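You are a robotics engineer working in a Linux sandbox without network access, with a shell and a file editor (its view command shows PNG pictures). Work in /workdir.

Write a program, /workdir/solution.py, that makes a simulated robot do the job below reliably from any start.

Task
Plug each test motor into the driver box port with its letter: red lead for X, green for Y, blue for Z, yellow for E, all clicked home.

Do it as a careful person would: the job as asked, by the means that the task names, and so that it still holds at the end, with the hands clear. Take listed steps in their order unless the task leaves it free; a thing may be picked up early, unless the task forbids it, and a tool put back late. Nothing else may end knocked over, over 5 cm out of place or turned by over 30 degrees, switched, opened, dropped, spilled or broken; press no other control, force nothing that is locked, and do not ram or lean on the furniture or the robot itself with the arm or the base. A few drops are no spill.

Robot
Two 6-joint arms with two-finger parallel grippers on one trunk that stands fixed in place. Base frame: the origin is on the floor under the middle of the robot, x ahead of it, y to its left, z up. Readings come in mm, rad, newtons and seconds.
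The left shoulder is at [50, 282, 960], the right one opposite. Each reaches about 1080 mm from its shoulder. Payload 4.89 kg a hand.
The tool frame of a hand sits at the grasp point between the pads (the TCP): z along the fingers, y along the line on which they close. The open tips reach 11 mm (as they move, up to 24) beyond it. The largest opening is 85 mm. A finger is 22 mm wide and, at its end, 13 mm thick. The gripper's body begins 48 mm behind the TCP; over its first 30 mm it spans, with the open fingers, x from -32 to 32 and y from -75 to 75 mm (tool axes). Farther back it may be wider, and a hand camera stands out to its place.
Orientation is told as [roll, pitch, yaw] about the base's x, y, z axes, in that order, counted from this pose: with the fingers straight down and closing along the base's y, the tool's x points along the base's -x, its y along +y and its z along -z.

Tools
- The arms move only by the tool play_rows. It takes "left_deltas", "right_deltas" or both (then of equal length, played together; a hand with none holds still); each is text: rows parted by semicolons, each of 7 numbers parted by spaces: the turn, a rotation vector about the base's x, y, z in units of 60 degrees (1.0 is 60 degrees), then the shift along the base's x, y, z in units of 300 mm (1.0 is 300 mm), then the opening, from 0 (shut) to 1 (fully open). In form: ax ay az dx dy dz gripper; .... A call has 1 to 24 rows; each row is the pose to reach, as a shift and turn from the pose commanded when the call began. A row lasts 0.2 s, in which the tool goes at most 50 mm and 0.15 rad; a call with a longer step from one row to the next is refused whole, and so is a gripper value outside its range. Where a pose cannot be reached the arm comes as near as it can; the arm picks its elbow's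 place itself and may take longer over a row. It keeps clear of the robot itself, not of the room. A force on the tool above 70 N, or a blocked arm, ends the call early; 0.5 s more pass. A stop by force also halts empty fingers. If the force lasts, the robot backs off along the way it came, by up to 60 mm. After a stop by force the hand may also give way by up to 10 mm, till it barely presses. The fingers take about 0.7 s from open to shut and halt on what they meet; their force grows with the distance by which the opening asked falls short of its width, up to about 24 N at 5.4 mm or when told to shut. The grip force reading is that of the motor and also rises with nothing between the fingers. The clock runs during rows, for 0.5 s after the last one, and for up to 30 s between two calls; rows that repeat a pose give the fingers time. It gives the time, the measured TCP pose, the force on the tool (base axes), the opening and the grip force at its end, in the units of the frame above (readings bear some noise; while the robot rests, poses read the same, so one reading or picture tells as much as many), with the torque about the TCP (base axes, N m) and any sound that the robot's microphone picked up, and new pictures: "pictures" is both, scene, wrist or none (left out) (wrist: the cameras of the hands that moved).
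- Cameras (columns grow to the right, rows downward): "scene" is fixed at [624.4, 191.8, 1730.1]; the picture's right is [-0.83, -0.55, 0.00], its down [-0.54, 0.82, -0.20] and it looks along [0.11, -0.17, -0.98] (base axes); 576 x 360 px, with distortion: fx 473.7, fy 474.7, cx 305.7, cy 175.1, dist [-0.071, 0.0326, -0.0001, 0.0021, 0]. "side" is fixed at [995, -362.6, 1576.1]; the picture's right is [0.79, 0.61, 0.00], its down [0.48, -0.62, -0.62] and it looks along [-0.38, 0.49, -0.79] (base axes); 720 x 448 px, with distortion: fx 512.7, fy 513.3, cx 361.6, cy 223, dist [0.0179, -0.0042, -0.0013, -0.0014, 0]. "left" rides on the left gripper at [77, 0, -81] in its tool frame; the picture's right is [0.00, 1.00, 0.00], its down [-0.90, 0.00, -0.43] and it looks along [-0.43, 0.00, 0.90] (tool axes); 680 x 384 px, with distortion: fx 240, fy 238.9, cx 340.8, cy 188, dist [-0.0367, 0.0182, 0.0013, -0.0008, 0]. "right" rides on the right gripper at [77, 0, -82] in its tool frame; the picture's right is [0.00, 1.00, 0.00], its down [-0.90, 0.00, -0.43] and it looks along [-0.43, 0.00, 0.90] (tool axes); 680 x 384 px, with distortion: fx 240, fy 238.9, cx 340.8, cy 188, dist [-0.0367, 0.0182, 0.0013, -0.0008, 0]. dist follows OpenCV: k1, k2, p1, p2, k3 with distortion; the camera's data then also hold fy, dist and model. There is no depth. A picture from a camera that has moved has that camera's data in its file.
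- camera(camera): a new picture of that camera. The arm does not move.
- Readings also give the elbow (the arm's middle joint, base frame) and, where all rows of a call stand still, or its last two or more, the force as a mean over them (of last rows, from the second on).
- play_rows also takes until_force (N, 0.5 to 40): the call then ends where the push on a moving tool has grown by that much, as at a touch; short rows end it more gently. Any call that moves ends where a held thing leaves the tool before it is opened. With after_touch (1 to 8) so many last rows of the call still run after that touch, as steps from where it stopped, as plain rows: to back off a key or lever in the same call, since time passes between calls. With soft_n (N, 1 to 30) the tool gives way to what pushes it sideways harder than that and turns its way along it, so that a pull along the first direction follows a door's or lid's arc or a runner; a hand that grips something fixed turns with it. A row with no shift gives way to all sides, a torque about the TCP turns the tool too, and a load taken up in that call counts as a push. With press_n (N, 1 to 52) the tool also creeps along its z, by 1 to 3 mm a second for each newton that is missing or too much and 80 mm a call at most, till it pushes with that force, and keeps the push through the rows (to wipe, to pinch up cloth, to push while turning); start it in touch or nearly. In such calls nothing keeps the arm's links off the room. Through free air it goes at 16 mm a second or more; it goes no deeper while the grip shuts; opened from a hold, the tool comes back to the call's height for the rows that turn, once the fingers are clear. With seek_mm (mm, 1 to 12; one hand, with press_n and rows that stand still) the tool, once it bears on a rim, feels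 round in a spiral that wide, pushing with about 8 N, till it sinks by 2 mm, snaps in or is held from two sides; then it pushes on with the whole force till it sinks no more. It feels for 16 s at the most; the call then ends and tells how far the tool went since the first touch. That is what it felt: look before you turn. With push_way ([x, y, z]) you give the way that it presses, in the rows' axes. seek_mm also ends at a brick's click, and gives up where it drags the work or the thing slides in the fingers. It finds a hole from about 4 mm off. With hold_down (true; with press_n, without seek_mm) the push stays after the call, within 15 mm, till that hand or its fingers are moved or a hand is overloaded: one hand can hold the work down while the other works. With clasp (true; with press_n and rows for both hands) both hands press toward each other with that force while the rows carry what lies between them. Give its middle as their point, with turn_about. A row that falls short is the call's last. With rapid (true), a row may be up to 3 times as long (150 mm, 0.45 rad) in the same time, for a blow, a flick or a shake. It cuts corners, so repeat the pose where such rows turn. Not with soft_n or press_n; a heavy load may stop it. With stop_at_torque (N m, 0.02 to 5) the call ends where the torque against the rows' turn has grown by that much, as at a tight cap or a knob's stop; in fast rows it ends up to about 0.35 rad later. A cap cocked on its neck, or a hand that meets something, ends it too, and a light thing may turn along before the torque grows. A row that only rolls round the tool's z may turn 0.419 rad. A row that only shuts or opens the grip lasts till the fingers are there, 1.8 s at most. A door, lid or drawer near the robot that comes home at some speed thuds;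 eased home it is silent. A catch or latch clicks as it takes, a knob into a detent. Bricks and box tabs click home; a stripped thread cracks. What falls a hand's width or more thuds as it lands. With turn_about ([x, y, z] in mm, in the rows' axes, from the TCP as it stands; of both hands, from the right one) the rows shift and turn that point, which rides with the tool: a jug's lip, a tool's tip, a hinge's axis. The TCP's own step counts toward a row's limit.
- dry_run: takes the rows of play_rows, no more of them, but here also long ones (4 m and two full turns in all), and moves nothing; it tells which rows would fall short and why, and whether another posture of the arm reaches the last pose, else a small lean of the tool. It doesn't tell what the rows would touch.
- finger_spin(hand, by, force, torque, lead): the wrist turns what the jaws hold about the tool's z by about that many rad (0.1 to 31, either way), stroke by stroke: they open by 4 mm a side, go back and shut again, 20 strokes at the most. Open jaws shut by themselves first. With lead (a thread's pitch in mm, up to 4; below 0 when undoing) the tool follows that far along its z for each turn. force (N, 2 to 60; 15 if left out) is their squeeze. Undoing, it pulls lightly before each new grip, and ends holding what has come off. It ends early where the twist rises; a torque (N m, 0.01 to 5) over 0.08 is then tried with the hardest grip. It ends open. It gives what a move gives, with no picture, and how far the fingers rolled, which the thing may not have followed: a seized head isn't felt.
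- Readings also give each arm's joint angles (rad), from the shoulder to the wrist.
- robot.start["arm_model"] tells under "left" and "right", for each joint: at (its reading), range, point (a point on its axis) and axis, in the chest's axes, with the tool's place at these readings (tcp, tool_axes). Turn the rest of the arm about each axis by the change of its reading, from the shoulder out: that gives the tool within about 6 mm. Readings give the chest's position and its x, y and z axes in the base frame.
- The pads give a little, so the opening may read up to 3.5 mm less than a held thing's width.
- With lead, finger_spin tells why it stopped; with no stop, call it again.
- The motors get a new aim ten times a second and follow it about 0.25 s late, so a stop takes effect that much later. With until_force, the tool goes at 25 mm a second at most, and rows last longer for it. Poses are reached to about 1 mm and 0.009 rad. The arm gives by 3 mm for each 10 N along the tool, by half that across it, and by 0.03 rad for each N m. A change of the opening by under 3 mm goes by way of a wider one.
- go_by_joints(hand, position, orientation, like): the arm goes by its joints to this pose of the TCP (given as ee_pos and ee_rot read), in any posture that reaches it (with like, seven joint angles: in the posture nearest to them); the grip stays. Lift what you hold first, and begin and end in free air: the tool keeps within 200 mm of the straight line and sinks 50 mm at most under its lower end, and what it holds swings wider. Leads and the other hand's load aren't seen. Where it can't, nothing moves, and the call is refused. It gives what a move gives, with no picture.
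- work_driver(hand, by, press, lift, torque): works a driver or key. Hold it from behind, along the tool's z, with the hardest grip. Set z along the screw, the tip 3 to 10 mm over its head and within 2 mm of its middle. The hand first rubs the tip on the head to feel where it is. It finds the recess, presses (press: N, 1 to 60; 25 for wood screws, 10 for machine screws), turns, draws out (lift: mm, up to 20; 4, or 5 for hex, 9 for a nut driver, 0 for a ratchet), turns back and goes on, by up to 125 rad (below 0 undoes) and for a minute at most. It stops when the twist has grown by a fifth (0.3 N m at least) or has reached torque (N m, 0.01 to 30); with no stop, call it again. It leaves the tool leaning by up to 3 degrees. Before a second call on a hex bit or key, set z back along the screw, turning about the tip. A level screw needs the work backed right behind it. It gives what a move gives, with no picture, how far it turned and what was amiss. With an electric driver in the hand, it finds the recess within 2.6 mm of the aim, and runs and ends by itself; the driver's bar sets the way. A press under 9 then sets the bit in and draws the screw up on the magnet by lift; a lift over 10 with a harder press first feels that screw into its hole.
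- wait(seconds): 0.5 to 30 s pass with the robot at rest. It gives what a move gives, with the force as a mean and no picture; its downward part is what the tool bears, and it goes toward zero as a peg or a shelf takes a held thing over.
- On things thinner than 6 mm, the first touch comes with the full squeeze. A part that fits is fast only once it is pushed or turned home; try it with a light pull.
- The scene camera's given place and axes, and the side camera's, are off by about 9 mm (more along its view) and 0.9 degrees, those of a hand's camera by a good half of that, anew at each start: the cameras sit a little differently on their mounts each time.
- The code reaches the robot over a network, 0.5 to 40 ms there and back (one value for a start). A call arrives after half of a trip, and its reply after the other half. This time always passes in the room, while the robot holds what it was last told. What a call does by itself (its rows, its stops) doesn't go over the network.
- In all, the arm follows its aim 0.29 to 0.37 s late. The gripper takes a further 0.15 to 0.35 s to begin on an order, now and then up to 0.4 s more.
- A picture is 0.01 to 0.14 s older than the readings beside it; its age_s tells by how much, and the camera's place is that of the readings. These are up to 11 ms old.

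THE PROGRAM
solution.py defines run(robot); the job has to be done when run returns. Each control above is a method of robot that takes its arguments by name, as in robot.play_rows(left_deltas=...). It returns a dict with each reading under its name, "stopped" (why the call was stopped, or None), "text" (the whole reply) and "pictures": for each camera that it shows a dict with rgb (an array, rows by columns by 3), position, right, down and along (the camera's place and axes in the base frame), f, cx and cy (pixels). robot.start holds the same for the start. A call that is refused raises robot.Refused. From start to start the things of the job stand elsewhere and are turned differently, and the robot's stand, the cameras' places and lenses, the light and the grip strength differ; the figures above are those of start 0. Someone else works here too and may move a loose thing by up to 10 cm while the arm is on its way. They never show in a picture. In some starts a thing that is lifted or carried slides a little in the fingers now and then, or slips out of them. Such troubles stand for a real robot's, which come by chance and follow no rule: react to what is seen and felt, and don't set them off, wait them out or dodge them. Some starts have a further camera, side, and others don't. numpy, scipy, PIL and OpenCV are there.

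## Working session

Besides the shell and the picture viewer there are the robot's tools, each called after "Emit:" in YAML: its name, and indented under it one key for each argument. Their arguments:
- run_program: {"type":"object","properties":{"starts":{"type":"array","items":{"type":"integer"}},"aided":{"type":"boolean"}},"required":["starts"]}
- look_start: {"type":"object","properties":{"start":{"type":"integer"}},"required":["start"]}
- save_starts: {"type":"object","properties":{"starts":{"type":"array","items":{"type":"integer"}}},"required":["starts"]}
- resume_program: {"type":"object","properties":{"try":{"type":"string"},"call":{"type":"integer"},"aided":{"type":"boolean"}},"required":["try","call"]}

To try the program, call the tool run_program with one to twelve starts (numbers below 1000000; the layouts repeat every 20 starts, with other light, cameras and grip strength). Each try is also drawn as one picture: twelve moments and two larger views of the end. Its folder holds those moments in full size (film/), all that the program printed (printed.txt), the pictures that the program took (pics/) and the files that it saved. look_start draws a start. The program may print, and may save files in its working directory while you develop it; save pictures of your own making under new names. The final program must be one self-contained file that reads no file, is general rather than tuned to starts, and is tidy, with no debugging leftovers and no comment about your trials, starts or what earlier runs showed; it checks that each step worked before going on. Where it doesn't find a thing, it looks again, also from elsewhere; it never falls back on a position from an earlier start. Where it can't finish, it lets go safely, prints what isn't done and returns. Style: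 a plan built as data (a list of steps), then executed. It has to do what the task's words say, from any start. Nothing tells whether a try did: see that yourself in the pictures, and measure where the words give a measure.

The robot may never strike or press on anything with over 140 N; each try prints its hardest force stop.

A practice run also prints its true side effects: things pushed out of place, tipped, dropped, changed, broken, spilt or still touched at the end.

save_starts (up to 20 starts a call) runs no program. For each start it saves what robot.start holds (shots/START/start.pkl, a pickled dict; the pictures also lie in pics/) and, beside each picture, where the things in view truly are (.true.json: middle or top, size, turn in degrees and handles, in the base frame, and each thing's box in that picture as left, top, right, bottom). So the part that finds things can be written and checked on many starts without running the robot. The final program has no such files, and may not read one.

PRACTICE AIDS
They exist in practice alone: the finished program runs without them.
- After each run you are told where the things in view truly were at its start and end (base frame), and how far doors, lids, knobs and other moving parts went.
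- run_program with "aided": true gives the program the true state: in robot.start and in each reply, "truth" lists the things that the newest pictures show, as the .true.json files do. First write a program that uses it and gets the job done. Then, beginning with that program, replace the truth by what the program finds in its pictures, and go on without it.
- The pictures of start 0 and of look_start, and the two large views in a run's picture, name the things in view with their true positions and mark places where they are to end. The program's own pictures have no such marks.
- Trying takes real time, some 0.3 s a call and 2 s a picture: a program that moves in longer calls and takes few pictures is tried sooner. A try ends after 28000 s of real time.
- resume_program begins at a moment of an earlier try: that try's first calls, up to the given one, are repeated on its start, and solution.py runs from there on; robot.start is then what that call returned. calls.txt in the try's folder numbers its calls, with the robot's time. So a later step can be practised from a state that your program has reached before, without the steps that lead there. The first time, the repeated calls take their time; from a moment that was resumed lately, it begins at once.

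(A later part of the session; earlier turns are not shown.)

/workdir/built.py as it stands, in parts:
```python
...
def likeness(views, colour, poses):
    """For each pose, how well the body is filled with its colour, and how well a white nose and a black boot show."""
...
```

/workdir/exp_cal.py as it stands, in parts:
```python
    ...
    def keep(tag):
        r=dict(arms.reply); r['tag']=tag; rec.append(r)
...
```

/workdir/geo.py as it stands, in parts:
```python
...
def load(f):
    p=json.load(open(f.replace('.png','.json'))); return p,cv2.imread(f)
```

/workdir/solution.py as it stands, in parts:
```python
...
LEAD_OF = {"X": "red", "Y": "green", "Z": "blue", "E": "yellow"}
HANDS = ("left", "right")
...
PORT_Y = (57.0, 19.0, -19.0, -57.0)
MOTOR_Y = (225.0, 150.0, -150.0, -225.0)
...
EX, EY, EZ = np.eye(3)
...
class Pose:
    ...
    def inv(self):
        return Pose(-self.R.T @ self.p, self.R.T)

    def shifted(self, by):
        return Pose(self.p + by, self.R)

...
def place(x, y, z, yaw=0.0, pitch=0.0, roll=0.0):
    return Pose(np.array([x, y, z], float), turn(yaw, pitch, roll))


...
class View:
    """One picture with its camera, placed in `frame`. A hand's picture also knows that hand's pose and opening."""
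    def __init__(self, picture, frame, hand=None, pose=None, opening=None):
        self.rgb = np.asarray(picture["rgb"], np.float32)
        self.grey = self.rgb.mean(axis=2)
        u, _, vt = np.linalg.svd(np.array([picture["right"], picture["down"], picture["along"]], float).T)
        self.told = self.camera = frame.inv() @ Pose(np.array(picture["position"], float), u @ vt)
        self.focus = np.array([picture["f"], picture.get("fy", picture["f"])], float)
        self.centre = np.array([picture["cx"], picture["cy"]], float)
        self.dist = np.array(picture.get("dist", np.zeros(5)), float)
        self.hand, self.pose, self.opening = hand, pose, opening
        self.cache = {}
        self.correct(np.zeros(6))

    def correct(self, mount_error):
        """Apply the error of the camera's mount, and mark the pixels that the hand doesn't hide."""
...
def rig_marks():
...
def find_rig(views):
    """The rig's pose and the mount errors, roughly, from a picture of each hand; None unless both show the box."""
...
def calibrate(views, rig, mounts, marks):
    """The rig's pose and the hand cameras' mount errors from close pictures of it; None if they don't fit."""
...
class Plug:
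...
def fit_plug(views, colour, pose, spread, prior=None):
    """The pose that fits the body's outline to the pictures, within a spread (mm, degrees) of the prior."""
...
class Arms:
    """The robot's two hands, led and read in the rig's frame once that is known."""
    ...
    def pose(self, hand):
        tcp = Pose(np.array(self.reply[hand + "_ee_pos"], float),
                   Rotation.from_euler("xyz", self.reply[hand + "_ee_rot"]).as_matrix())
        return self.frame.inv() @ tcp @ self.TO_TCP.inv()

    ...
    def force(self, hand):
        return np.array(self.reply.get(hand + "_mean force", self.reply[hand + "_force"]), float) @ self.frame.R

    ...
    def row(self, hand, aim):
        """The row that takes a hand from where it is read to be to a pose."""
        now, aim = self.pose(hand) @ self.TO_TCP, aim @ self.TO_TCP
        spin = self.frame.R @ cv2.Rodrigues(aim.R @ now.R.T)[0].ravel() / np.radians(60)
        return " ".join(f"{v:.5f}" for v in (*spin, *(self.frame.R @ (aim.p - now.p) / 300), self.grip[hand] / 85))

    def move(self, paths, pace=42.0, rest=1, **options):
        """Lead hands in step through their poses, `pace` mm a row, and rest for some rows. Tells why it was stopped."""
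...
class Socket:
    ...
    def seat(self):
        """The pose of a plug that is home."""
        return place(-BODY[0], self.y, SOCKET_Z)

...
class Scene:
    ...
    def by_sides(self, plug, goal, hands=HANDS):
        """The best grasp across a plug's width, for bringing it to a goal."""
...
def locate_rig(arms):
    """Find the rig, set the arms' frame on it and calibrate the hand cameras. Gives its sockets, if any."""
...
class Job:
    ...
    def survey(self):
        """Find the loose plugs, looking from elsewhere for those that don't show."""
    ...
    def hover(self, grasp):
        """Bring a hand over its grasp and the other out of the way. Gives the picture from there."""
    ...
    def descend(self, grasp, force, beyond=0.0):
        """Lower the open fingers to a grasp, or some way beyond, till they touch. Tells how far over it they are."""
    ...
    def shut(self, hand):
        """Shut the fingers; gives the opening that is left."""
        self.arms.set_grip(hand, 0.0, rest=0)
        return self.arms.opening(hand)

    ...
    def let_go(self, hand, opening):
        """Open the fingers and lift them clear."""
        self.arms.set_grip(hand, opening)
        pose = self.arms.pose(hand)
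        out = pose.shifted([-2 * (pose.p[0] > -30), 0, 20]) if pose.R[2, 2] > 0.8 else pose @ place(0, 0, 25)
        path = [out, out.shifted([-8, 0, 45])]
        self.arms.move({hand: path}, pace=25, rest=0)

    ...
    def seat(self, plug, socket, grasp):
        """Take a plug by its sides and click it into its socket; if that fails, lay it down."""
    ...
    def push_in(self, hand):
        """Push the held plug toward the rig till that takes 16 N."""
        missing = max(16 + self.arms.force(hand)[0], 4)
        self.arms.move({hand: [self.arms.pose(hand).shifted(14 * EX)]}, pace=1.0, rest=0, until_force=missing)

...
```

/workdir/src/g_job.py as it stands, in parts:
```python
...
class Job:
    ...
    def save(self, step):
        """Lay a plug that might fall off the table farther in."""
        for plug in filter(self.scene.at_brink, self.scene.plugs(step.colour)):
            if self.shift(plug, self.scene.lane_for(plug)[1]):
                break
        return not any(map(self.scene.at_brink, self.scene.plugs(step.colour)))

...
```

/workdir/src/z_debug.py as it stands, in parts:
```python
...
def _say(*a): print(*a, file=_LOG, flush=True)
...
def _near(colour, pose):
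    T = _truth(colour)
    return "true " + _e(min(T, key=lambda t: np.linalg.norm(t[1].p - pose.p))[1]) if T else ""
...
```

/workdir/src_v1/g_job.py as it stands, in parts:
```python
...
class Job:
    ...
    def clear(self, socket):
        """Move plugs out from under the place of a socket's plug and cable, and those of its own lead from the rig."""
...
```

View /workdir/runs/028_start314/film.png

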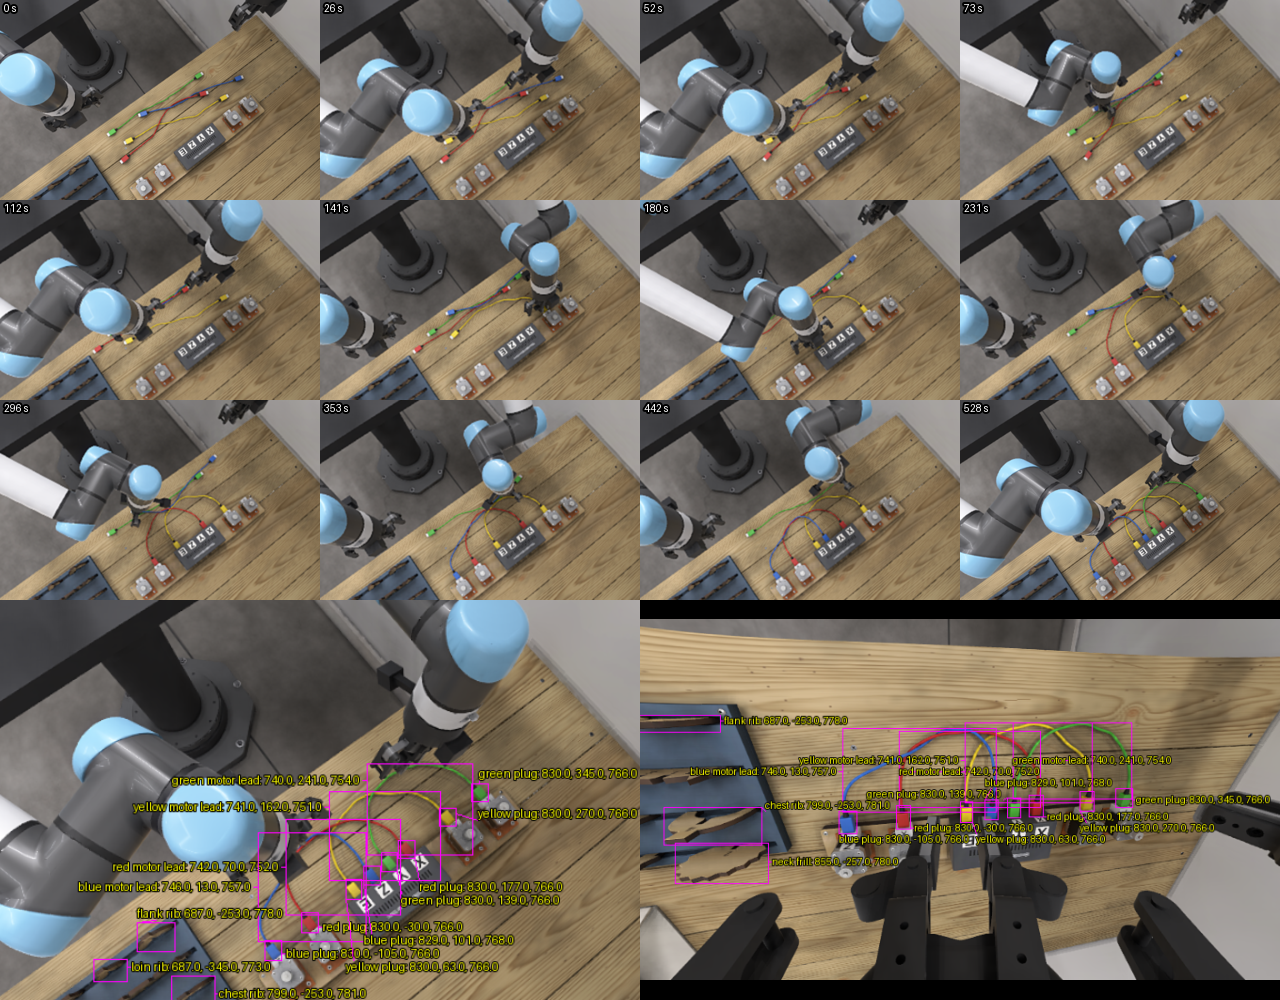

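```bash
cd /workdir && cat src/f_grasps.py | sed -n '/^class Scene/,$p' | head -150; sed -n '/^def fit_plug/,/^def search_plug/p;/^def likeness/,/^def /p' src/c_leads.py; ls runs/028_start314/pics | grep png | tail -32 | tr '\n' ' '
```

```text
class Scene:
    """What the last pictures show of the leads, and the grasps that it leaves room for."""

    def __init__(self, arms, sockets, views, loose):
        self.arms, self.sockets, self.views, self.loose = arms, sockets, views, loose
        self.boxes = RIG_BOXES + [((x0, s.y - half, 0), (0, s.y + half, top)) for s in sockets if s.clicked
                                  for x0, half, top in ((-33, 8, 32), (-50, 3, 27))]
        self.cables, self.lines = {}, {}
        for colour in TINT:
            ends = self.ends(colour)
            if len(ends) == 2 and self.plugs(colour):
                cable = self.cables[colour] = trace_cable(views, colour, *(end(CABLE_START) for end in ends))
                self.lines[colour] = np.vstack([ends[0](SPINE[::-1]), cable[::3], ends[1](SPINE)])[:, :2]
        traced = [colour for colour, cable in self.cables.items() if len(cable) > 20]
        self.under = {pair for pair in itertools.permutations(traced, 2) if self.lies_under(*pair)}
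        self.on_plugs = Counter()
        for plug, (width, weight) in itertools.product(loose, ((4, 2.1), (7, 0.9))):
            for other in cables_at(views, plug.colour, levelled(plug.pose), (-11, 9), 0, width, 8):
                self.on_plugs[plug.colour, other] += weight

    def lies_under(self, colour, other):
        """Whether the other lead lies on this one's cable or on one of its loose plugs."""
        def least(a, b, points):
            cable = self.cables[a][4:-4]
            near = cdist(cable[:, :2], points).min(axis=1) < 5
            return showing(self.views, a, b, cable)[:, near].min(axis=1).mean() if near.any() else np.nan

        own, theirs = least(colour, other, self.lines[other]), least(other, colour, self.lines[colour])
        bodies = np.vstack([plug.pose(SPINE[3:-3])[:, :2] for plug in self.plugs(colour)])
        return (own < 0.55 and not own > theirs + 0.3) or least(other, colour, bodies) > 0.6

    def pile(self, stack):
        """Where leads touch that were laid down in a known order, trust that order over the pictures."""
        for low, high in itertools.combinations([colour for colour in stack if colour in self.lines], 2):
            if cdist(self.lines[low], self.lines[high]).min() < 12:
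                self.under = self.under - {(high, low)} | {(low, high)}

    def plugs(self, colour):
        """A lead's loose plugs, from left to right."""
        return sorted((plug for plug in self.loose if plug.colour == colour), key=lambda plug: -plug.pose.p[1])

    def ends(self, colour):
        """The poses of a lead's plugs as far as they are known, the loose ones first."""
        return [plug.pose for plug in self.plugs(colour)] + [s.seat for s in self.sockets
                                                             if s.colour == colour and s.clicked]

    def twin(self, plug):
        """The plug at the other end of a plug's lead, if that one is loose too."""
        return next((other for other in self.plugs(plug.colour) if other is not plug), None)

    def at_brink(self, plug):
        """Whether a loose lead's plug is about to fall off the table, or will be when its cable springs straight."""
        twin = self.twin(plug)
        spring = max(SPAN - 15 - np.linalg.norm(twin.pose.p - plug.pose.p), 0) if twin else 0
        return bool(twin and min(plug.pose.p[0], plug.pose([spring, 0, 0])[0]) < BRINK)

    def hanging(self, colour):
        """Whether a lead's cable goes over the table's edge with no plug in sight at that end."""
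        edge = np.linspace([TABLE_EDGE + 5, -400, 3], [TABLE_EDGE + 5, 500, 3], 900)
        return len(self.ends(colour)) == 1 and (colour_at(self.views, colour, edge) > 0.7).sum() > 2

    def askew(self, socket):
        """Whether a socket's plug has been levered to one side, or partly out."""
        pose = fit_plug(self.views, socket.colour, socket.seat, (3, 2, 0.5, 1, 1, 10))
        return abs(pose.heading) > 3.5 or pose.p[0] < socket.seat.p[0] - 1.6

    def parked(self, colour):
        """Whether a lead, as far as it shows, lies out of the reach of the loops that the others will make."""
        if colour not in self.lines:
            return -self.depth(colour) < LOOP_REACH
        return all(x < LOOP_REACH or abs(y) > 260 for x, y in self.lines[colour])

    def depth(self, colour):
        """How far a lead's loose plugs lie from the rig."""
        return -np.mean([plug.pose.p[0] for plug in self.plugs(colour)] or [0])

    def hooks(self, plug, way, others, distance=np.inf):
        """How many of the other leads lie on a plug's lead where the plug would pass over them, going along x."""
        over = [(self.lines[other] - plug.pose.p[:2]).T for other in others if (plug.colour, other) in self.under]
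        return sum(((abs(y) < 30) & (way * x > -8) & (way * x < distance)).any() for x, y in over)

    def tangle(self, colour, way, others):
        """How much it would stir the others to move a lead toward the rig (way 1) or away from it (-1)."""
        over = sum(((colour, other) in self.under) + self.on_plugs[colour, other] for other in others)
        return over + 2 * sum(self.hooks(plug, way, others) for plug in self.plugs(colour))

    def lane_for(self, plug, least_pull=0):
        """The cost of laying a lead along the table's edge, beginning with this plug, and the plug's place for that.

        The lead is swung about its other plug or drawn along; if it were pushed, that plug would be shoved away.
        """
        here, there, line = plug.pose, self.twin(plug).pose, self.lines[plug.colour][:, 0]
        way = np.copysign(1, here.p[1] - there.p[1])
        others = [other for other in self.lines if other != plug.colour]
        near = [self.lines[other] for other in others if not self.parked(other)]
        cables, waiting = np.vstack([self.lines[other] for other in others] + [FAR]), np.vstack(near + [FAR])
        bodies = np.vstack([other.pose(SPINE)[:, :2] for other in self.loose if other.colour != plug.colour] + [FAR])
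        bow = (line - np.linspace(line[0], line[-1], len(line))).max()
        lane = min(lane_before(len(near)), max(LOOP_REACH - 8 - bow, LANES[1]))

        def move_cost(start, end):
            spine = end(SPINE)[:, :2]
            return (2.5 + np.linalg.norm(end.p - start.p) / 150 + outside(end.p) / 3 + max(LANES[1] - end.p[0], 0) / 10
                    + max(26 - cdist(spine, cables).min(), 0) / 6 + max(36 - cdist(spine, bodies).min(), 0) / 2)

        def chord_cost(a, b):
            chord = np.linspace(a.p[:2], b.p[:2], 96)
            return (abs(chord[:, 0].mean() - lane) / 25 + (cdist(chord, cables).min(axis=1) < 10).sum() / 25
                    + 2 * (cdist(chord, waiting).min() < 5) + 3 * (cdist(chord, bodies).min() < 14))

        options = []
        for x, pull in itertools.product(LANES, range(least_pull, 151, 15)):
            spot = laid_from(there, x, way * (SPAN + pull))
            drawn = there.shifted((spot.p - there.p) * pull / (SPAN + pull))
            ends = [laid_from(spot, other_x, -way * SPAN) for other_x in LANES]
            rest = [move_cost(drawn, end) + chord_cost(spot, end) for end in ends]
            if in_lane(drawn):
                rest.append(chord_cost(spot, drawn) + (move_cost(drawn, drawn) - 2.5 if pull else 0))
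            options.append((move_cost(here, spot) + pull / 80 + min(rest), spot))
        return min(options, key=lambda option: option[0])

    def swung(self, plug, xs):
        """The best place for a plug at one of these x, with its lead drawn out and swung about its other plug."""
        there = next(end for end in self.ends(plug.colour) if end is not plug.pose)
        length = np.copysign(SPAN if self.twin(plug) else CABLE_LENGTH, plug.pose.p[1] - there.p[1])
        spots = [laid_from(there, x, length) for x in xs]
        return min(spots, key=lambda spot: self.resting_cost(plug, spot) + spot.p[0] / 30)

    def room(self, pose, opening, but=None):
        """How near a hand at this pose comes to the rig or to a plug other than `but`."""
        points = pose(hand_points(opening))
        near = [plug for plug in self.loose if plug is not but and np.linalg.norm(plug.pose.p - pose.p) < 70]
        return min([distance_to(self.boxes, points)]
                   + [distance_to([((BOOT_END, -8, -40), (NOSE_TIP, 8, 6))], plug.pose.inv()(points)) for plug in near])

    def covered(self, plug):
        """Whether another lead's cable lies across a plug, where the fingers would catch it."""
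        def shows(length, inner, outer, height):
            return cables_at(self.views, plug.colour, levelled(plug.pose), length, inner, outer, height)

        over_an_end = shows((13, 19), 0, 3, 5) or shows((-20, -13), 0, 1, 5)
        return bool(shows((-11, 9), 0, 4, 8) or (over_an_end and shows((-13, 9), 10, 19, 4)))

    def by_sides(self, plug, goal, hands=HANDS):
        """The best grasp across a plug's width, for bringing it to a goal."""
        lying = levelled(plug.pose)
        beside = bool(cables_at(self.views, plug.colour, lying, (-14, 12), 10, 20, -4))
        floor = max(lying.p[2] - 4.5, 5.0 if beside else 1.5)
        options = []
        for lean, roll, opening in itertools.product((20, 12, 28), (0, -8, 8), (27.0, 22.0)):
def fit_plug(views, colour, pose, spread, prior=None):
    """The pose that fits the body's outline to the pictures, within a spread (mm, degrees) of the prior."""
    prior, spread = prior or pose, np.r_[spread[:3], np.radians(spread[3:])]
    for reach in (4.0, 2.0, 1.0):
        edges = [(view, *find_edges(view, colour, pose, reach)) for view in views]

        def misfit(step):
            moved = prior.nudged(step)
            off = [((view.project(moved(points)) - found) * out).sum(axis=1) for view, points, found, out in edges]
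            return np.r_[np.arcsinh(np.concatenate(off) / (0.25 * reach)) * 0.4 * reach, step / spread]

        pose = prior.nudged(optimize.least_squares(misfit, prior.step_to(pose), x_scale=spread, xtol=1e-3).x)
    return pose


def likeness(views, colour, poses):
def likeness(views, colour, poses):
    """For each pose, how well the body is filled with its colour, and how well a white nose and a black boot show."""
    """For each pose, how well the body is filled with its colour, and how well a white nose and a black boot show."""
    points = np.array([pose(np.vstack([INSIDE, BESIDE])) for pose in poses])
    points = np.array([pose(np.vstack([INSIDE, BESIDE])) for pose in poses])
    shown = colour_at(views, colour, points)
    shown = colour_at(views, colour, points)
    fill = agreed(shown[..., :len(INSIDE)]).mean(axis=1) - 0.5 * agreed(shown[..., len(INSIDE):]).mean(axis=1)
    fill = agreed(shown[..., :len(INSIDE)]).mean(axis=1) - 0.5 * agreed(shown[..., len(INSIDE):]).mean(axis=1)
    tips = np.array([pose([[17.5, -2.5, 2], [17.5, 2.5, 2], [-16, 0, 1.5], [-18, 0, 1]]) for pose in poses])
    tips = np.array([pose([[17.5, -2.5, 2], [17.5, 2.5, 2], [-16, 0, 1.5], [-18, 0, 1]]) for pose in poses])
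    white, black = [], []
    white, black = [], []
    for view in views:
    for view in views:
        level = np.median(sample(view.rgb, view.project(points[:, :len(INSIDE)])).max(axis=2), axis=1) + 10
        level = np.median(sample(view.rgb, view.project(points[:, :len(INSIDE)])).max(axis=2), axis=1) + 10
        pixels = view.project(tips)
        pixels = view.project(tips)
        rgb = sample(view.rgb, pixels) / level[:, None, None]
        rgb = sample(view.rgb, pixels) / level[:, None, None]
        seen = sample(view.open, pixels) > 0.5
        seen = sample(view.open, pixels) > 0.5
        white.append((np.clip((rgb.min(axis=2) - 0.55) / 0.3, 0, 1) * seen)[:, :2].mean(axis=1))
        white.append((np.clip((rgb.min(axis=2) - 0.55) / 0.3, 0, 1) * seen)[:, :2].mean(axis=1))
        black.append((np.clip((0.7 - rgb.max(axis=2)) / 0.3, 0, 1) * seen)[:, 2:].mean(axis=1))
        black.append((np.clip((0.7 - rgb.max(axis=2)) / 0.3, 0, 1) * seen)[:, 2:].mean(axis=1))
    return fill, (np.max(white, axis=0) + np.max(black, axis=0)) / 2
    return fill, (np.max(white, axis=0) + np.max(black, axis=0)) / 2




def search_plug(views, colour, poses):
def search_plug(views, colour, poses):
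127_right.png 129_left.png 134_left.png 136_left.png 148_left.png 148_right.png 151_right.png 156_right.png 160_right.png 170_left.png 170_right.png 172_left.png 178_left.png 181_left.png 187_left.png 200_left.png 200_right.png 202_left.png 206_left.png 208_left.png 217_left.png 217_right.png 220_left.png 225_left.png 229_left.png 239_left.png 239_right.png 242_left.png 247_left.png 249_left.png 261_left.png 261_right.png 
```

```bash
cd /workdir && cat > mkexp2.py <<'E'
import sys,glob,pickle
st=pickle.load(open('shots/0/start.pkl','rb'))
src=''.join(open(f).read() for f in sorted(glob.glob('src/[a-z]_*.py')))
src+=f'\n_MODEL={st["arm_model"]!r}\n'+open(sys.argv[1]).read()+'''
def run(robot):
    robot.start.setdefault("arm_model", _MODEL)
    a=Arms(robot); _A[0]=a
    try: exp(a)
    finally:
        pickle.dump(_REC, open("rec.pkl", "wb")); pickle.dump((_A[0].frame.p, _A[0].frame.R, _A[0].mounts), open("cal.pkl", "wb"))
'''
open('solution.py','w').write(src)
E
cat > e5.py <<'E'
def exp(a):
    a.move({h:[a.pose(h)] for h in HANDS},rest=1,pictures="both")
    j=Job(a); j.sockets=locate_rig(a)
    for s in j.sockets: s.clicked=True
    for rep in range(3):
        j.survey()
        for s in j.sockets:
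            p=fit_plug(j.scene.views,s.colour,s.seat,(3,2,0.5,1,1,10))
            q=fit_plug(j.scene.views,s.colour,s.seat,(3,2,3,1,8,10))
            _say("EXP",s.name,_e(p),_e(q),_near(s.colour,s.seat))
    t=a.reply["truth"]; t=t["things"] if isinstance(t,dict) else t
    _say([q for q in t if "blue plug" in q["name"]])
    def tell(tag,s,h):
        a.move({h:[a.pose(h)]},rest=2,pictures="wrist")
        _say("EXP",tag,a.force(h),_near(s.colour,s.seat),a.sounds); a.sounds.clear()
    for name in ("port Z","port Y"):
        s=next(q for q in j.sockets if q.name==name)
        g=j.scene.by_sides(Plug(s.colour,s.seat),s.seat); h=g.hand
        j.hover(g); j.descend(g,4.0); tell("down",s,h); j.shut(h); tell("shut",s,h)
        for k in range(12):
            a.move({h:[a.pose(h).shifted(-0.8*EX)]},rest=2); tell("pull",s,h)
            if a.pose(h).p[0]<-20: break
        j.push_in(h); tell("pushed",s,h); j.let_go(h,23.0); j.survey()
E
python mkexp2.py e5.py && python -c "import ast;ast.parse(open('solution.py').read())"
```

```text
(no output)
```

Emit:
resume_program:
  try: "028_start314"
  call: 220
  aided: true

```text
start 314: the program ran to its end; ended at 661 s after 70 calls; force stops 0; side effects: none; picture: runs/029_start314/film.png
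truly, at the start (base frame, mm): red motor lead middle [727.0, 74.0, 744.0]; red plug middle [737.0, 255.0, 746.0], turned -21.0 degrees; red plug middle [755.0, -110.0, 746.0], turned -175.0 degrees; green motor lead middle [662.0, 95.0, 742.0]; green plug middle [672.0, 285.0, 746.0], turned -3.0 degrees; green plug middle [652.0, -94.0, 746.0], turned 177.0 degrees; blue motor lead middle [718.0, 214.0, 743.0]; blue plug middle [769.0, 397.0, 746.0], turned -16.0 degrees; blue plug middle [665.0, 33.0, 746.0], turned 162.0 degrees; yellow motor lead middle [755.0, 121.0, 742.0]; yellow plug middle [793.0, 305.0, 746.0], turned -9.0 degrees; yellow plug middle [712.0, -63.0, 746.0], turned 170.0 degrees; flank rib middle [687.0, -253.0, 778.0], turned -90.0 degrees; chest rib middle [799.0, -253.0, 781.0], turned -90.0 degrees; loin rib middle [687.0, -345.0, 773.0], turned -90.0 degrees; neck frill middle [855.0, -257.0, 780.0], turned -90.0 degrees
truly, at the end (base frame, mm): red motor lead middle [746.0, 74.0, 750.0]; red plug middle [829.0, 178.0, 766.0], turned -95.0 degrees; red plug middle [825.0, -30.0, 766.0], turned -92.0 degrees; green motor lead middle [668.0, 36.0, 742.0]; green plug middle [706.0, 222.0, 746.0], turned -18.0 degrees; green plug middle [645.0, -152.0, 746.0], turned 176.0 degrees; blue motor lead middle [725.0, 23.0, 751.0]; blue plug middle [683.0, 206.0, 746.0], turned 10.0 degrees; blue plug middle [830.0, -105.0, 766.0], turned -90.0 degrees; yellow motor lead middle [741.0, 161.0, 752.0]; yellow plug middle [830.0, 270.0, 766.0], turned -90.0 degrees; yellow plug middle [830.0, 63.0, 766.0], turned -90.0 degrees; flank rib middle [687.0, -253.0, 778.0], turned -90.0 degrees; chest rib middle [799.0, -253.0, 781.0], turned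 -90.0 degrees; neck frill middle [855.0, -257.0, 780.0], turned -90.0 degrees; loin rib middle [687.0, -345.0, 773.0], turned -90.0 degrees
```

```bash
cd /workdir && cp solution_final_v1.py solution.py; head -5 runs/029_start314/calls.txt; tail -3 runs/028_start314/calls.txt; cat runs/029_start314/printed.txt; grep -v "^   #" runs/029_start314/log.txt | cut -c1-200 | head -70
```

```text
1 5.4 s play_rows
2 12.3 s play_rows
3 14.5 s play_rows
4 17.6 s play_rows
5 19.7 s play_rows
218 525.0 s play_rows
219 526.2 s play_rows
220 528.5 s play_rows
survey pXpEmEmXmZ g(-133 98 7|71) g(-193 -268 6|-90) b(-154 82 7|101) g<b []
  MISMATCH red (-17.4 -149.6 26.3|-2 -1 0)
EXP port X (-12.9 57.9 25.8|-6 0 -0) (-13.2 57.9 26.5|-6 -0 -0) true (-13.3 58.6 26.2|-5 -2 -0)
EXP port Y (-12.0 19.0 25.6|0 0 0) (-12.0 19.0 25.6|0 0 0) true (-133.5 98.5 6.4|72 0 0)
EXP port Z (-12.0 -19.0 25.6|0 0 0) (-12.0 -19.0 25.6|0 0 0) true (-154.6 82.4 6.6|100 3 0)
EXP port E (-12.1 -57.2 26.2|-3 0 -0) (-12.3 -57.1 26.9|-3 4 -0) true (-12.3 -56.8 26.4|-0 1 0)
EXP motor Y (-12.0 225.0 25.6|0 0 0) (-12.0 225.0 25.6|0 0 0) true (-133.5 98.5 6.4|72 0 0)
EXP motor E (-12.2 150.0 25.6|0 0 0) (-12.6 149.9 26.8|1 5 0) true (-12.3 150.2 26.4|-0 0 0)
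EXP motor X (-16.8 -149.5 25.6|-1 0 0) (-16.8 -149.5 25.7|-1 0 0) true (-17.4 -149.6 26.3|-2 -1 0)
EXP motor Z (-11.9 -225.7 25.7|-1 -0 -0) (-12.0 -225.6 26.0|-1 0 -0) true (-12.4 -224.8 26.3|-0 -1 -0)
survey pXpEmEmXmZ g(-133 98 6|71) g(-193 -268 7|-97) b(-154 82 7|101) g<b []
  MISMATCH red (-17.4 -149.6 26.3|-2 -1 0)
EXP port X (-12.9 58.0 25.7|-5 -0 -0) (-13.1 58.1 26.1|-5 -1 -0) true (-13.3 58.6 26.2|-5 -2 -0)
EXP port Y (-12.0 19.0 25.6|0 0 0) (-12.0 19.0 25.6|0 0 0) true (-133.5 98.5 6.4|72 0 0)
EXP port Z (-12.0 -19.0 25.6|0 0 0) (-12.0 -19.0 25.6|0 0 0) true (-154.6 82.4 6.6|100 3 0)
EXP port E (-11.9 -57.4 26.1|-3 0 0) (-12.1 -57.3 26.6|-3 3 -0) true (-12.3 -56.8 26.4|-0 1 0)
EXP motor Y (-12.0 225.0 25.6|0 0 0) (-12.0 225.0 25.6|0 0 0) true (-133.5 98.5 6.4|72 0 0)
EXP motor E (-12.4 150.1 25.7|0 0 0) (-12.6 150.0 26.3|0 4 0) true (-12.3 150.2 26.4|-0 0 0)
EXP motor X (-16.8 -149.6 25.5|-2 0 -0) (-16.6 -149.6 25.2|-2 1 -0) true (-17.4 -149.6 26.3|-2 -1 0)
EXP motor Z (-12.2 -225.7 25.6|-1 0 -0) (-12.3 -225.6 25.9|-1 2 -0) true (-12.4 -224.8 26.3|-0 -1 -0)
survey pXpEmEmXmZ g(-133 98 7|71) g(-193 -268 6|-97) b(-155 82 7|101) g<b []
  MISMATCH red (-17.4 -149.6 26.3|-2 -1 0)
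EXP port X (-13.1 57.9 25.8|-6 -0 -0) (-13.4 57.9 26.4|-6 0 -0) true (-13.3 58.6 26.2|-5 -2 -0)
EXP port Y (-12.0 19.0 25.6|0 0 0) (-12.0 19.0 25.6|0 0 0) true (-133.5 98.5 6.4|72 0 0)
EXP port Z (-12.0 -19.0 25.6|0 0 0) (-12.0 -19.0 25.6|0 0 0) true (-154.6 82.4 6.6|100 3 0)
EXP port E (-12.4 -57.1 26.3|-3 0 0) (-12.6 -57.0 27.1|-3 3 -0) true (-12.3 -56.8 26.4|-0 1 0)
EXP motor Y (-12.0 225.0 25.6|0 0 0) (-12.0 225.0 25.6|0 0 0) true (-133.5 98.5 6.4|72 0 0)
EXP motor E (-12.6 150.1 25.7|0 0 0) (-13.0 150.0 26.7|1 5 0) true (-12.3 150.2 26.4|-0 0 0)
EXP motor X (-16.9 -149.4 25.6|-1 0 0) (-16.9 -149.4 25.5|-1 0 0) true (-17.4 -149.6 26.3|-2 -1 0)
EXP motor Z (-12.1 -225.5 25.7|-1 0 -0) (-12.1 -225.5 25.8|-1 1 -0) true (-12.4 -224.8 26.3|-0 -1 -0)
[{'name': 'blue plug', 'centre': [683.0, 206.0, 746.0], 'size': [16.0, 12.0, 32.0], 'yaw': 10.0, 'tilt': 87, 'foot_top_z': [740.0, 753.0]}, {'name': 'blue plug', 'centre': [830.0, -105.0, 766.0], 'siz
EXP down [-0.1  0.  -0.1] true (-154.6 82.4 6.6|100 3 0) []
EXP shut [-0.  -0.   0.1] true (-154.6 82.4 6.6|100 3 0) []
EXP pull [-0.  -0.2  0.1] true (-154.6 82.4 6.6|100 3 0) []
EXP pull [-0.2 -0.1  0.1] true (-154.6 82.4 6.6|100 3 0) []
EXP pull [ 0.1 -0.2  0.1] true (-154.6 82.4 6.6|100 3 0) []
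EXP pull [-0.1 -0.1  0.1] true (-154.6 82.4 6.6|100 3 0) []
EXP pull [0.1 0.  0.1] true (-154.6 82.4 6.6|100 3 0) []
EXP pull [ 0.1 -0.1 -0.1] true (-154.6 82.4 6.6|100 3 0) []
EXP pull [ 0.2  0.  -0.1] true (-154.6 82.4 6.6|100 3 0) []
EXP pull [-0.   0.  -0.1] true (-154.6 82.4 6.6|100 3 0) []
EXP pushed [-0.3 -0.2  0.1] true (-154.6 82.4 6.6|100 3 0) []
survey pXpEmEmXmZ g(-133 98 6|71) g(-193 -269 6|-97) b(-154 82 6|101) g<b []
  MISMATCH red (-17.4 -149.6 26.3|-2 -1 0)
EXP down [-0.  -0.1 -0. ] true (-133.5 98.5 6.4|72 0 0) []
EXP shut [-0.1  0.1  0.1] true (-133.5 98.5 6.4|72 0 0) []
EXP pull [-0.1  0.1  0.2] true (-133.5 98.5 6.4|72 0 0) []
EXP pull [ 0.1 -0.1 -0.3] true (-133.5 98.5 6.4|72 0 0) []
EXP pull [-0.1  0.1  0.2] true (-133.5 98.5 6.4|72 0 0) []
EXP pull [ 0.3 -0.  -0.1] true (-133.5 98.5 6.4|72 0 0) []
EXP pull [ 0.  -0.1  0.2] true (-133.5 98.5 6.4|72 0 0) []
EXP pull [ 0.2  0.2 -0.2] true (-133.5 98.5 6.4|72 0 0) []
EXP pull [-0.1  0.1  0. ] true (-133.5 98.5 6.4|72 0 0) []
EXP pull [ 0.  -0.  -0.2] true (-133.5 98.5 6.4|72 0 0) []
EXP pull [ 0.1  0.1 -0.1] true (-133.5 98.5 6.4|72 0 0) []
EXP pushed [-5.9  1.4  0.1] true (-133.5 98.5 6.4|72 0 0) []
survey pXpEmEmXmZ g(-133 98 6|70) g(-193 -268 6|-97) b(-155 82 7|101) g<b []
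  MISMATCH red (-17.4 -149.6 26.3|-2 -1 0)
```

View /workdir/runs/029_start314/film.png

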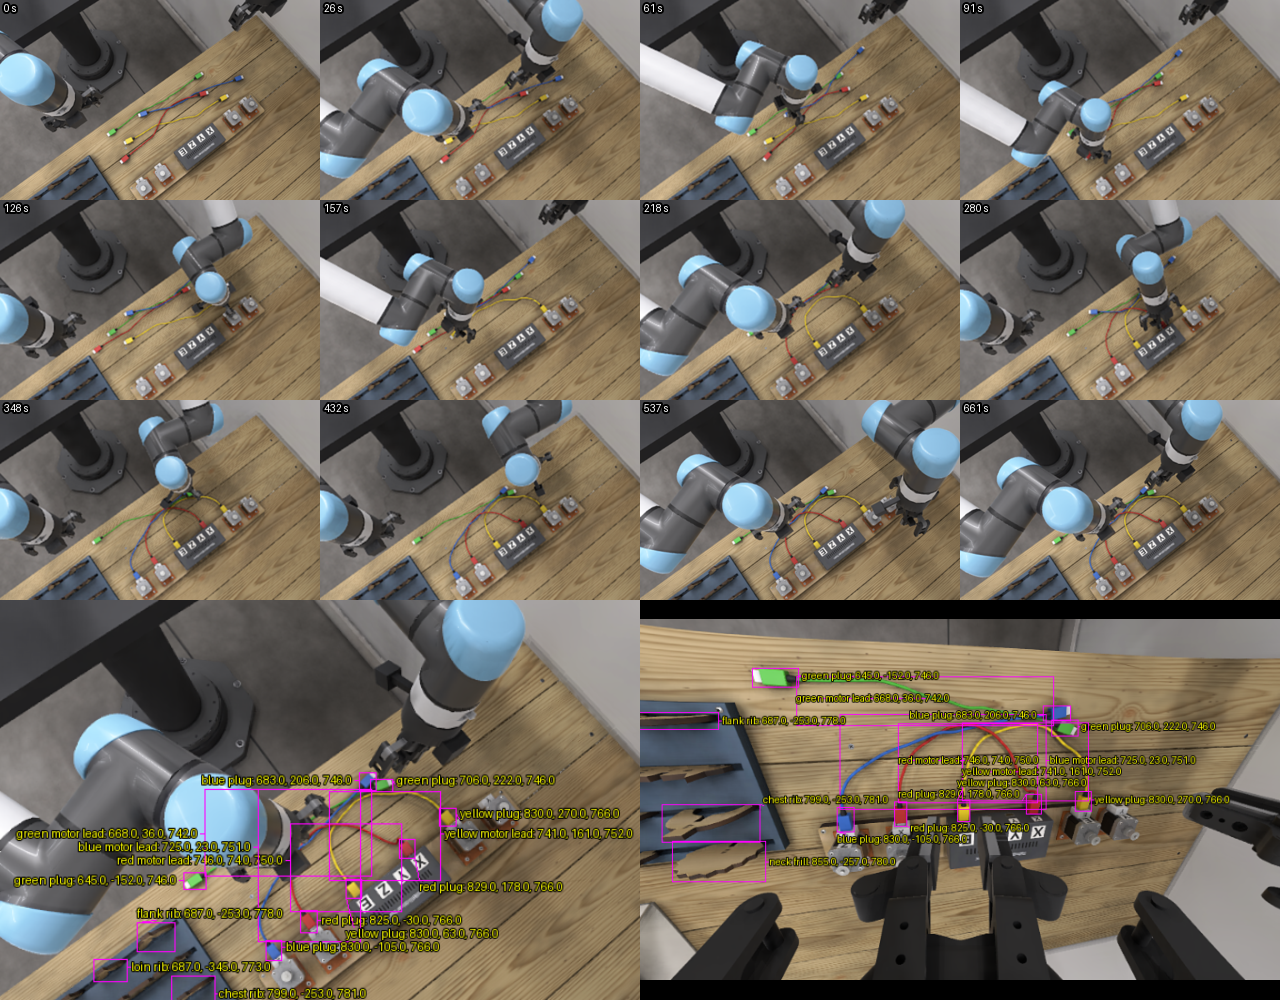

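```bash
cd /workdir && grep -v 'a.reply\["truth"\]\|"blue plug"' e5.py > e6.py && python mkexp2.py e6.py && python -c "import ast;ast.parse(open('solution.py').read())"
```

```text
(no output)
```

Emit:
resume_program:
  try: "028_start314"
  call: 220

```text
start 314: the program ran to its end; ended at 665 s after 67 calls; force stops 0; side effects: none; picture: runs/030_start314/film.png
truly, at the start (base frame, mm): red motor lead middle [727.0, 74.0, 744.0]; red plug middle [737.0, 255.0, 746.0], turned -21.0 degrees; red plug middle [755.0, -110.0, 746.0], turned -175.0 degrees; green motor lead middle [662.0, 95.0, 742.0]; green plug middle [672.0, 285.0, 746.0], turned -3.0 degrees; green plug middle [652.0, -94.0, 746.0], turned 177.0 degrees; blue motor lead middle [718.0, 214.0, 743.0]; blue plug middle [769.0, 397.0, 746.0], turned -16.0 degrees; blue plug middle [665.0, 33.0, 746.0], turned 162.0 degrees; yellow motor lead middle [755.0, 121.0, 742.0]; yellow plug middle [793.0, 305.0, 746.0], turned -9.0 degrees; yellow plug middle [712.0, -63.0, 746.0], turned 170.0 degrees; flank rib middle [687.0, -253.0, 778.0], turned -90.0 degrees; chest rib middle [799.0, -253.0, 781.0], turned -90.0 degrees; loin rib middle [687.0, -345.0, 773.0], turned -90.0 degrees; neck frill middle [855.0, -257.0, 780.0], turned -90.0 degrees
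truly, at the end (base frame, mm): red motor lead middle [746.0, 74.0, 750.0]; red plug middle [829.0, 178.0, 766.0], turned -95.0 degrees; red plug middle [825.0, -30.0, 766.0], turned -92.0 degrees; green motor lead middle [668.0, 36.0, 742.0]; green plug middle [706.0, 222.0, 746.0], turned -18.0 degrees; green plug middle [645.0, -152.0, 746.0], turned 176.0 degrees; blue motor lead middle [725.0, 23.0, 751.0]; blue plug middle [683.0, 206.0, 746.0], turned 10.0 degrees; blue plug middle [830.0, -105.0, 766.0], turned -90.0 degrees; yellow motor lead middle [741.0, 161.0, 752.0]; yellow plug middle [830.0, 270.0, 766.0], turned -90.0 degrees; yellow plug middle [830.0, 63.0, 766.0], turned -90.0 degrees; flank rib middle [687.0, -253.0, 778.0], turned -90.0 degrees; chest rib middle [799.0, -253.0, 781.0], turned -90.0 degrees; neck frill middle [855.0, -257.0, 780.0], turned -90.0 degrees; loin rib middle [687.0, -345.0, 773.0], turned -90.0 degrees
```

```bash
cd /workdir && cp solution_final_v1.py solution.py && cat > off.py <<'E'
import json,glob,sys,pickle,os,numpy as np
from PIL import Image
import solution_final_v1 as S
from solution_final_v1 import *
F=np.diag([-1.,1,-1])
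def view(d,n,hand,frame,opening):
    j=json.load(open(f'{d}/pics/{n:03d}_{hand}.json')); j['rgb']=np.array(Image.open(f'{d}/pics/{n:03d}_{hand}.png').convert('RGB'))
    u,_,vt=np.linalg.svd(np.array([j['right'],j['down'],j['along']]).T); cam=Pose(np.array(j['position']),u@vt)
    u,_,vt=np.linalg.svd(F@np.array([[0,1,0],[-.9,0,-.43],[-.43,0,.9]]).T); rel=Pose(F@np.array([77,0,-81.5])+[0,0,24],u@vt)
    return View(j,frame,hand,frame.inv()@cam@rel.inv(),opening)
def both(d): return [int(f[-13:-10]) for f in sorted(glob.glob(d+'/pics/*_left.json')) if os.path.exists(f.replace('left','right'))]
def cal(d):
    if os.path.exists(d+'/cal2.pkl'): return pickle.load(open(d+'/cal2.pkl','rb'))
    ns=[n for n in both(d) if n>0]; O=place(0,0,0); keep=[]
    pos=lambda n: np.array(json.load(open(f'{d}/pics/{n:03d}_left.json'))['position'])
    for a,b in zip(ns,ns[1:]):
        if np.linalg.norm(pos(a)-pos(b))>8: keep.append(a)
        if len(keep)==5: break
    vs=[view(d,n,h,O,4.0) for n in keep for h in HANDS]
    r=calibrate(vs,*find_rig(vs[:2]),rig_marks()); pickle.dump(r,open(d+'/cal2.pkl','wb')); return r
SOCK=[Socket(n+' '+l,LEAD_OF[l],y) for n,ys,ls in (('port',PORT_Y,'XYZE'),('motor',MOTOR_Y,'YEXZ')) for y,l in zip(ys,ls)]
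def views(d,n):
    fr,m=cal(d); return [view(d,n,h,fr,23.0).correct(m[h]) for h in HANDS]
def e(p):
    a=Rotation.from_matrix(p.R).as_euler('xyz',degrees=True); return np.r_[p.p,a[2],a[1],a[0]]
E
cat > t42.py <<'E'
from off import *
np.set_printoptions(precision=1,suppress=True,linewidth=200)
for d in sorted(glob.glob('runs/027_*')+glob.glob('runs/028_*')):
    vs=views(d,both(d)[-1]); row=[]
    for s in SOCK:
        q=fit_plug(vs,s.colour,s.seat,(3,2,3,1,8,10)); a=e(s.seat.inv()@q)
        row.append('%4.1f %4.1f %2.0f %2.0f'%(a[0],a[2],a[4],a[3]))
    print(d[-3:],' | '.join(row),flush=True)
E
timeout 560 python t42.py
```

```text
300  0.2  0.6  3  2 |  0.2  0.9  1  1 |  0.1  1.2  0  0 | -0.0  0.9 -0 -1 |  0.7 -0.3  4 -0 |  0.5 -0.5  4 -1 |  0.1 -0.3  7 -1 |  0.4 -0.5  2 -0
301 -0.3  1.4  1 -0 | -0.4  1.2 -0 -0 | -0.1  1.8 -0  0 | -0.4  1.2 -1  0 | -0.2  0.9  2  1 | -0.6  1.1  3 -0 | -0.4  0.8  4 -1 | -0.3  0.4  0 -2
302 -1.0  2.8  3  0 | -0.1  1.5  2 -1 | -0.3  2.0  0 -0 | -0.3  1.5  1 -1 | -0.4  1.7  2  0 | -0.9  1.8  4 -0 | -0.4  0.6  3 -1 |  0.0  0.6  3 -1
303 -0.3  0.6  3  0 | -0.3  1.5  3 -1 | -0.1  1.0  1 -0 | -0.2  0.7  1 -0 | -0.5  0.4  3 -0 | -0.6  0.3  5 -0 | -0.2 -0.4  3  0 |  0.4 -0.7  2 -1
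304  0.5  1.0  3  0 |  0.3  1.2  1 -1 | -0.0  1.8 -0  1 |  0.4  0.7  1 -2 |  0.0  0.7  3  1 | -0.3  1.0  7 -1 | -0.1 -0.2  6 -1 |  0.3 -0.4  3 -1
305 -0.3  1.5  0 -0 | -0.5  1.6  2  0 | -0.2  2.2  2  0 | -0.2  1.2  1 -0 | -0.4  0.7  0  1 | -0.4  0.5  2  0 | -0.4  1.2  5 -1 |  0.1  0.8  2 -2
306  0.0  0.9  1 -0 |  0.1  1.0  0 -1 | -0.0  1.4  1  0 |  0.0  1.1  2  0 |  0.3 -0.4  1  1 |  0.0 -0.2  4 -1 |  0.0  0.2  6 -1 |  0.6 -0.2  3 -1
307 -0.6  1.4  0 -1 | -0.5  1.5 -2  0 | -0.3  1.2 -2 -2 |  0.0  0.0  0  0 | -1.2  2.3  1 -1 |  0.0  0.0  0  0 | -0.3 -0.3  1  2 |  0.4 -1.1 -0  1
308 -0.2  1.1  3 -1 | -0.2  1.4  1  0 | -0.4  1.6 -1  1 | -0.3  0.6 -0 -2 | -0.5  1.0  3  0 | -0.6  1.0  5  0 | -0.6  0.3  3 -1 | -0.1  0.3  2 -1
309 -0.2  2.0  1  0 | -0.2  2.4  2 -0 | -0.0  2.0 -1 -0 |  0.2  1.3  1 -2 | -0.1  0.5  1  1 | -0.7  0.9  2 -0 | -0.6  1.6  4  0 |  0.2  0.2  2 -1
310 -0.4  1.1  2  0 | -0.7  1.8  1 -0 | -0.2  1.5 -1 -0 | -0.6  1.3  0 -1 | -0.4  0.5  1  0 | -0.7  0.7  4 -0 | -0.6  0.8  5 -1 |  0.2 -0.1  1 -1
311 -0.2  1.3  1  0 | -0.2  1.8  2 -1 |  0.1  2.0  1 -0 | -0.2  1.2  1 -2 | -0.3  0.5  2  1 | -0.7  1.2  4 -0 | -0.6  0.9  4 -1 |  0.1  0.0  4 -1
312 -0.3  1.7  3 -0 | -0.6  2.5  1 -3 | -0.2  2.0  1 -1 | -0.1  1.2  1 -2 | -0.8  1.7  3  1 | -1.2  2.0  5 -0 | -0.6  0.5  3 -1 | -0.0  0.7  2 -1
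313 -0.3  1.1  0  1 | -0.4  1.6  1 -1 | -0.2  2.2  0 -0 | -0.4  1.2  0 -1 | -0.3  0.4  2  1 | -0.7  1.0  4  0 | -0.8  0.9  4 -0 |  0.1  0.3  2 -1
314 -0.8  1.6  1 -0 | -0.8  2.1  1 -1 | -1.7  3.6  6  1 | -0.7  1.5  0 -1 | -0.6  1.0  3  0 | -1.1  1.4  5  1 | -0.9  0.8  2 -0 | -0.5  0.9  1 -0
315 -1.0  1.6  2 -0 | -1.1  2.1  2 -1 | -0.8  2.0  1 -1 | -1.3  2.1  1  0 | -0.6  0.6  2  0 | -0.8  0.5  3  0 | -1.2  0.9  3 -1 | -0.5  0.7  1 -2
316 -0.3  1.7  1 -0 | -0.6  2.2  2 -1 | -0.1  2.0  1 -0 | -0.2  1.9  2 -0 | -0.2  1.1  1  0 | -0.5  1.4  2 -1 | -0.3  1.0  4 -0 |  0.3  0.2  1 -1
317 -0.4  1.2  2  0 | -0.7  1.6  2 -1 | -0.6  1.8  0 -1 | -0.6  1.3  1 -1 | -0.5  0.6  3  0 | -0.6  0.4  4 -0 | -0.9  0.5  4 -1 | -0.3 -0.2  2 -1
318  0.2  0.6  2  0 |  0.1  0.7  1 -1 | -0.1  1.4  2 -0 |  0.1  0.5  1 -3 | -0.5  0.8  5  1 | -0.7  0.9  7 -0 | -0.7 -0.0  4  0 | -0.1 -0.2  2 -1
319 -0.6  2.0  3 -0 | -0.7  2.2  3 -0 | -0.7  2.0  3 -1 | -0.9  1.6  0 -0 | -0.3  1.1  2  0 | -0.3  0.8  2 -0 | -0.8  1.0  3 -1 | -0.5  1.0  1 -1
```

```bash
cd /workdir && cat > t43.py <<'E'
from off import *
for d,name in (('runs/028_start314','port Z'),('runs/027_start302','port X')):
  s=next(q for q in SOCK if q.name==name)
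  for n in both(d)[-7:]:
    vs=views(d,n); q=fit_plug(vs,s.colour,s.seat,(3,2,3,1,8,10)); a=e(s.seat.inv()@q)
    print(d[-3:],n,'%4.1f %4.1f %2.0f %2.0f'%(a[0],a[2],a[4],a[3]),likeness(vs,s.colour,[s.seat])[0].round(2))
d='runs/028_start314'
ims=[Image.open(f'{d}/pics/{n}.png').convert('RGB') for n in ('178_left','181_left','187_left','200_left')]
W,H=ims[0].size; out=Image.new('RGB',(W*2,H*2))
for i,im in enumerate(ims): out.paste(im,((i%2)*W,(i//2)*H))
out.save('v/a.png')
E
python t43.py; sed -n 148,172p runs/028_start314/calls.txt | tr '\n' ';'
```

```text
314 127  0.0  0.0  0  0 [0.02]
314 148  0.0  0.0  0  0 [0.02]
314 170  0.0  0.0  0  0 [0.04]
314 200  0.0  0.0  0  0 [0.03]
314 217 -1.3  2.8  6  0 [0.94]
314 239 -1.4  3.1  5  1 [0.94]
314 261 -1.7  3.6  6  1 [0.94]
302 112 -1.0  2.9  4  0 [1.]
302 130 -0.9  2.9  4  0 [0.99]
302 148 -1.1  2.9  4  0 [1.]
302 166 -1.2  2.8  3  0 [1.]
302 186 -1.0  3.0  3  0 [1.]
302 205 -1.3  3.3  5  0 [1.]
302 222 -1.0  2.8  3  0 [1.]
148 364.1 s play_rows;149 365.1 s play_rows;150 367.9 s play_rows;151 370.3 s play_rows;152 371.9 s play_rows;153 372.7 s play_rows;154 373.8 s play_rows;155 376.0 s play_rows;156 381.9 s play_rows;157 383.1 s play_rows;158 385.1 s play_rows;159 386.8 s play_rows;160 388.6 s play_rows;161 391.1 s play_rows;162 392.9 s play_rows;163 394.1 s play_rows;164 396.3 s play_rows;165 401.3 s play_rows;166 402.1 s play_rows;167 403.4 s play_rows;168 406.1 s play_rows;169 407.3 s play_rows;170 408.1 s play_rows;171 410.8 s play_rows;172 411.6 s play_rows;
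```

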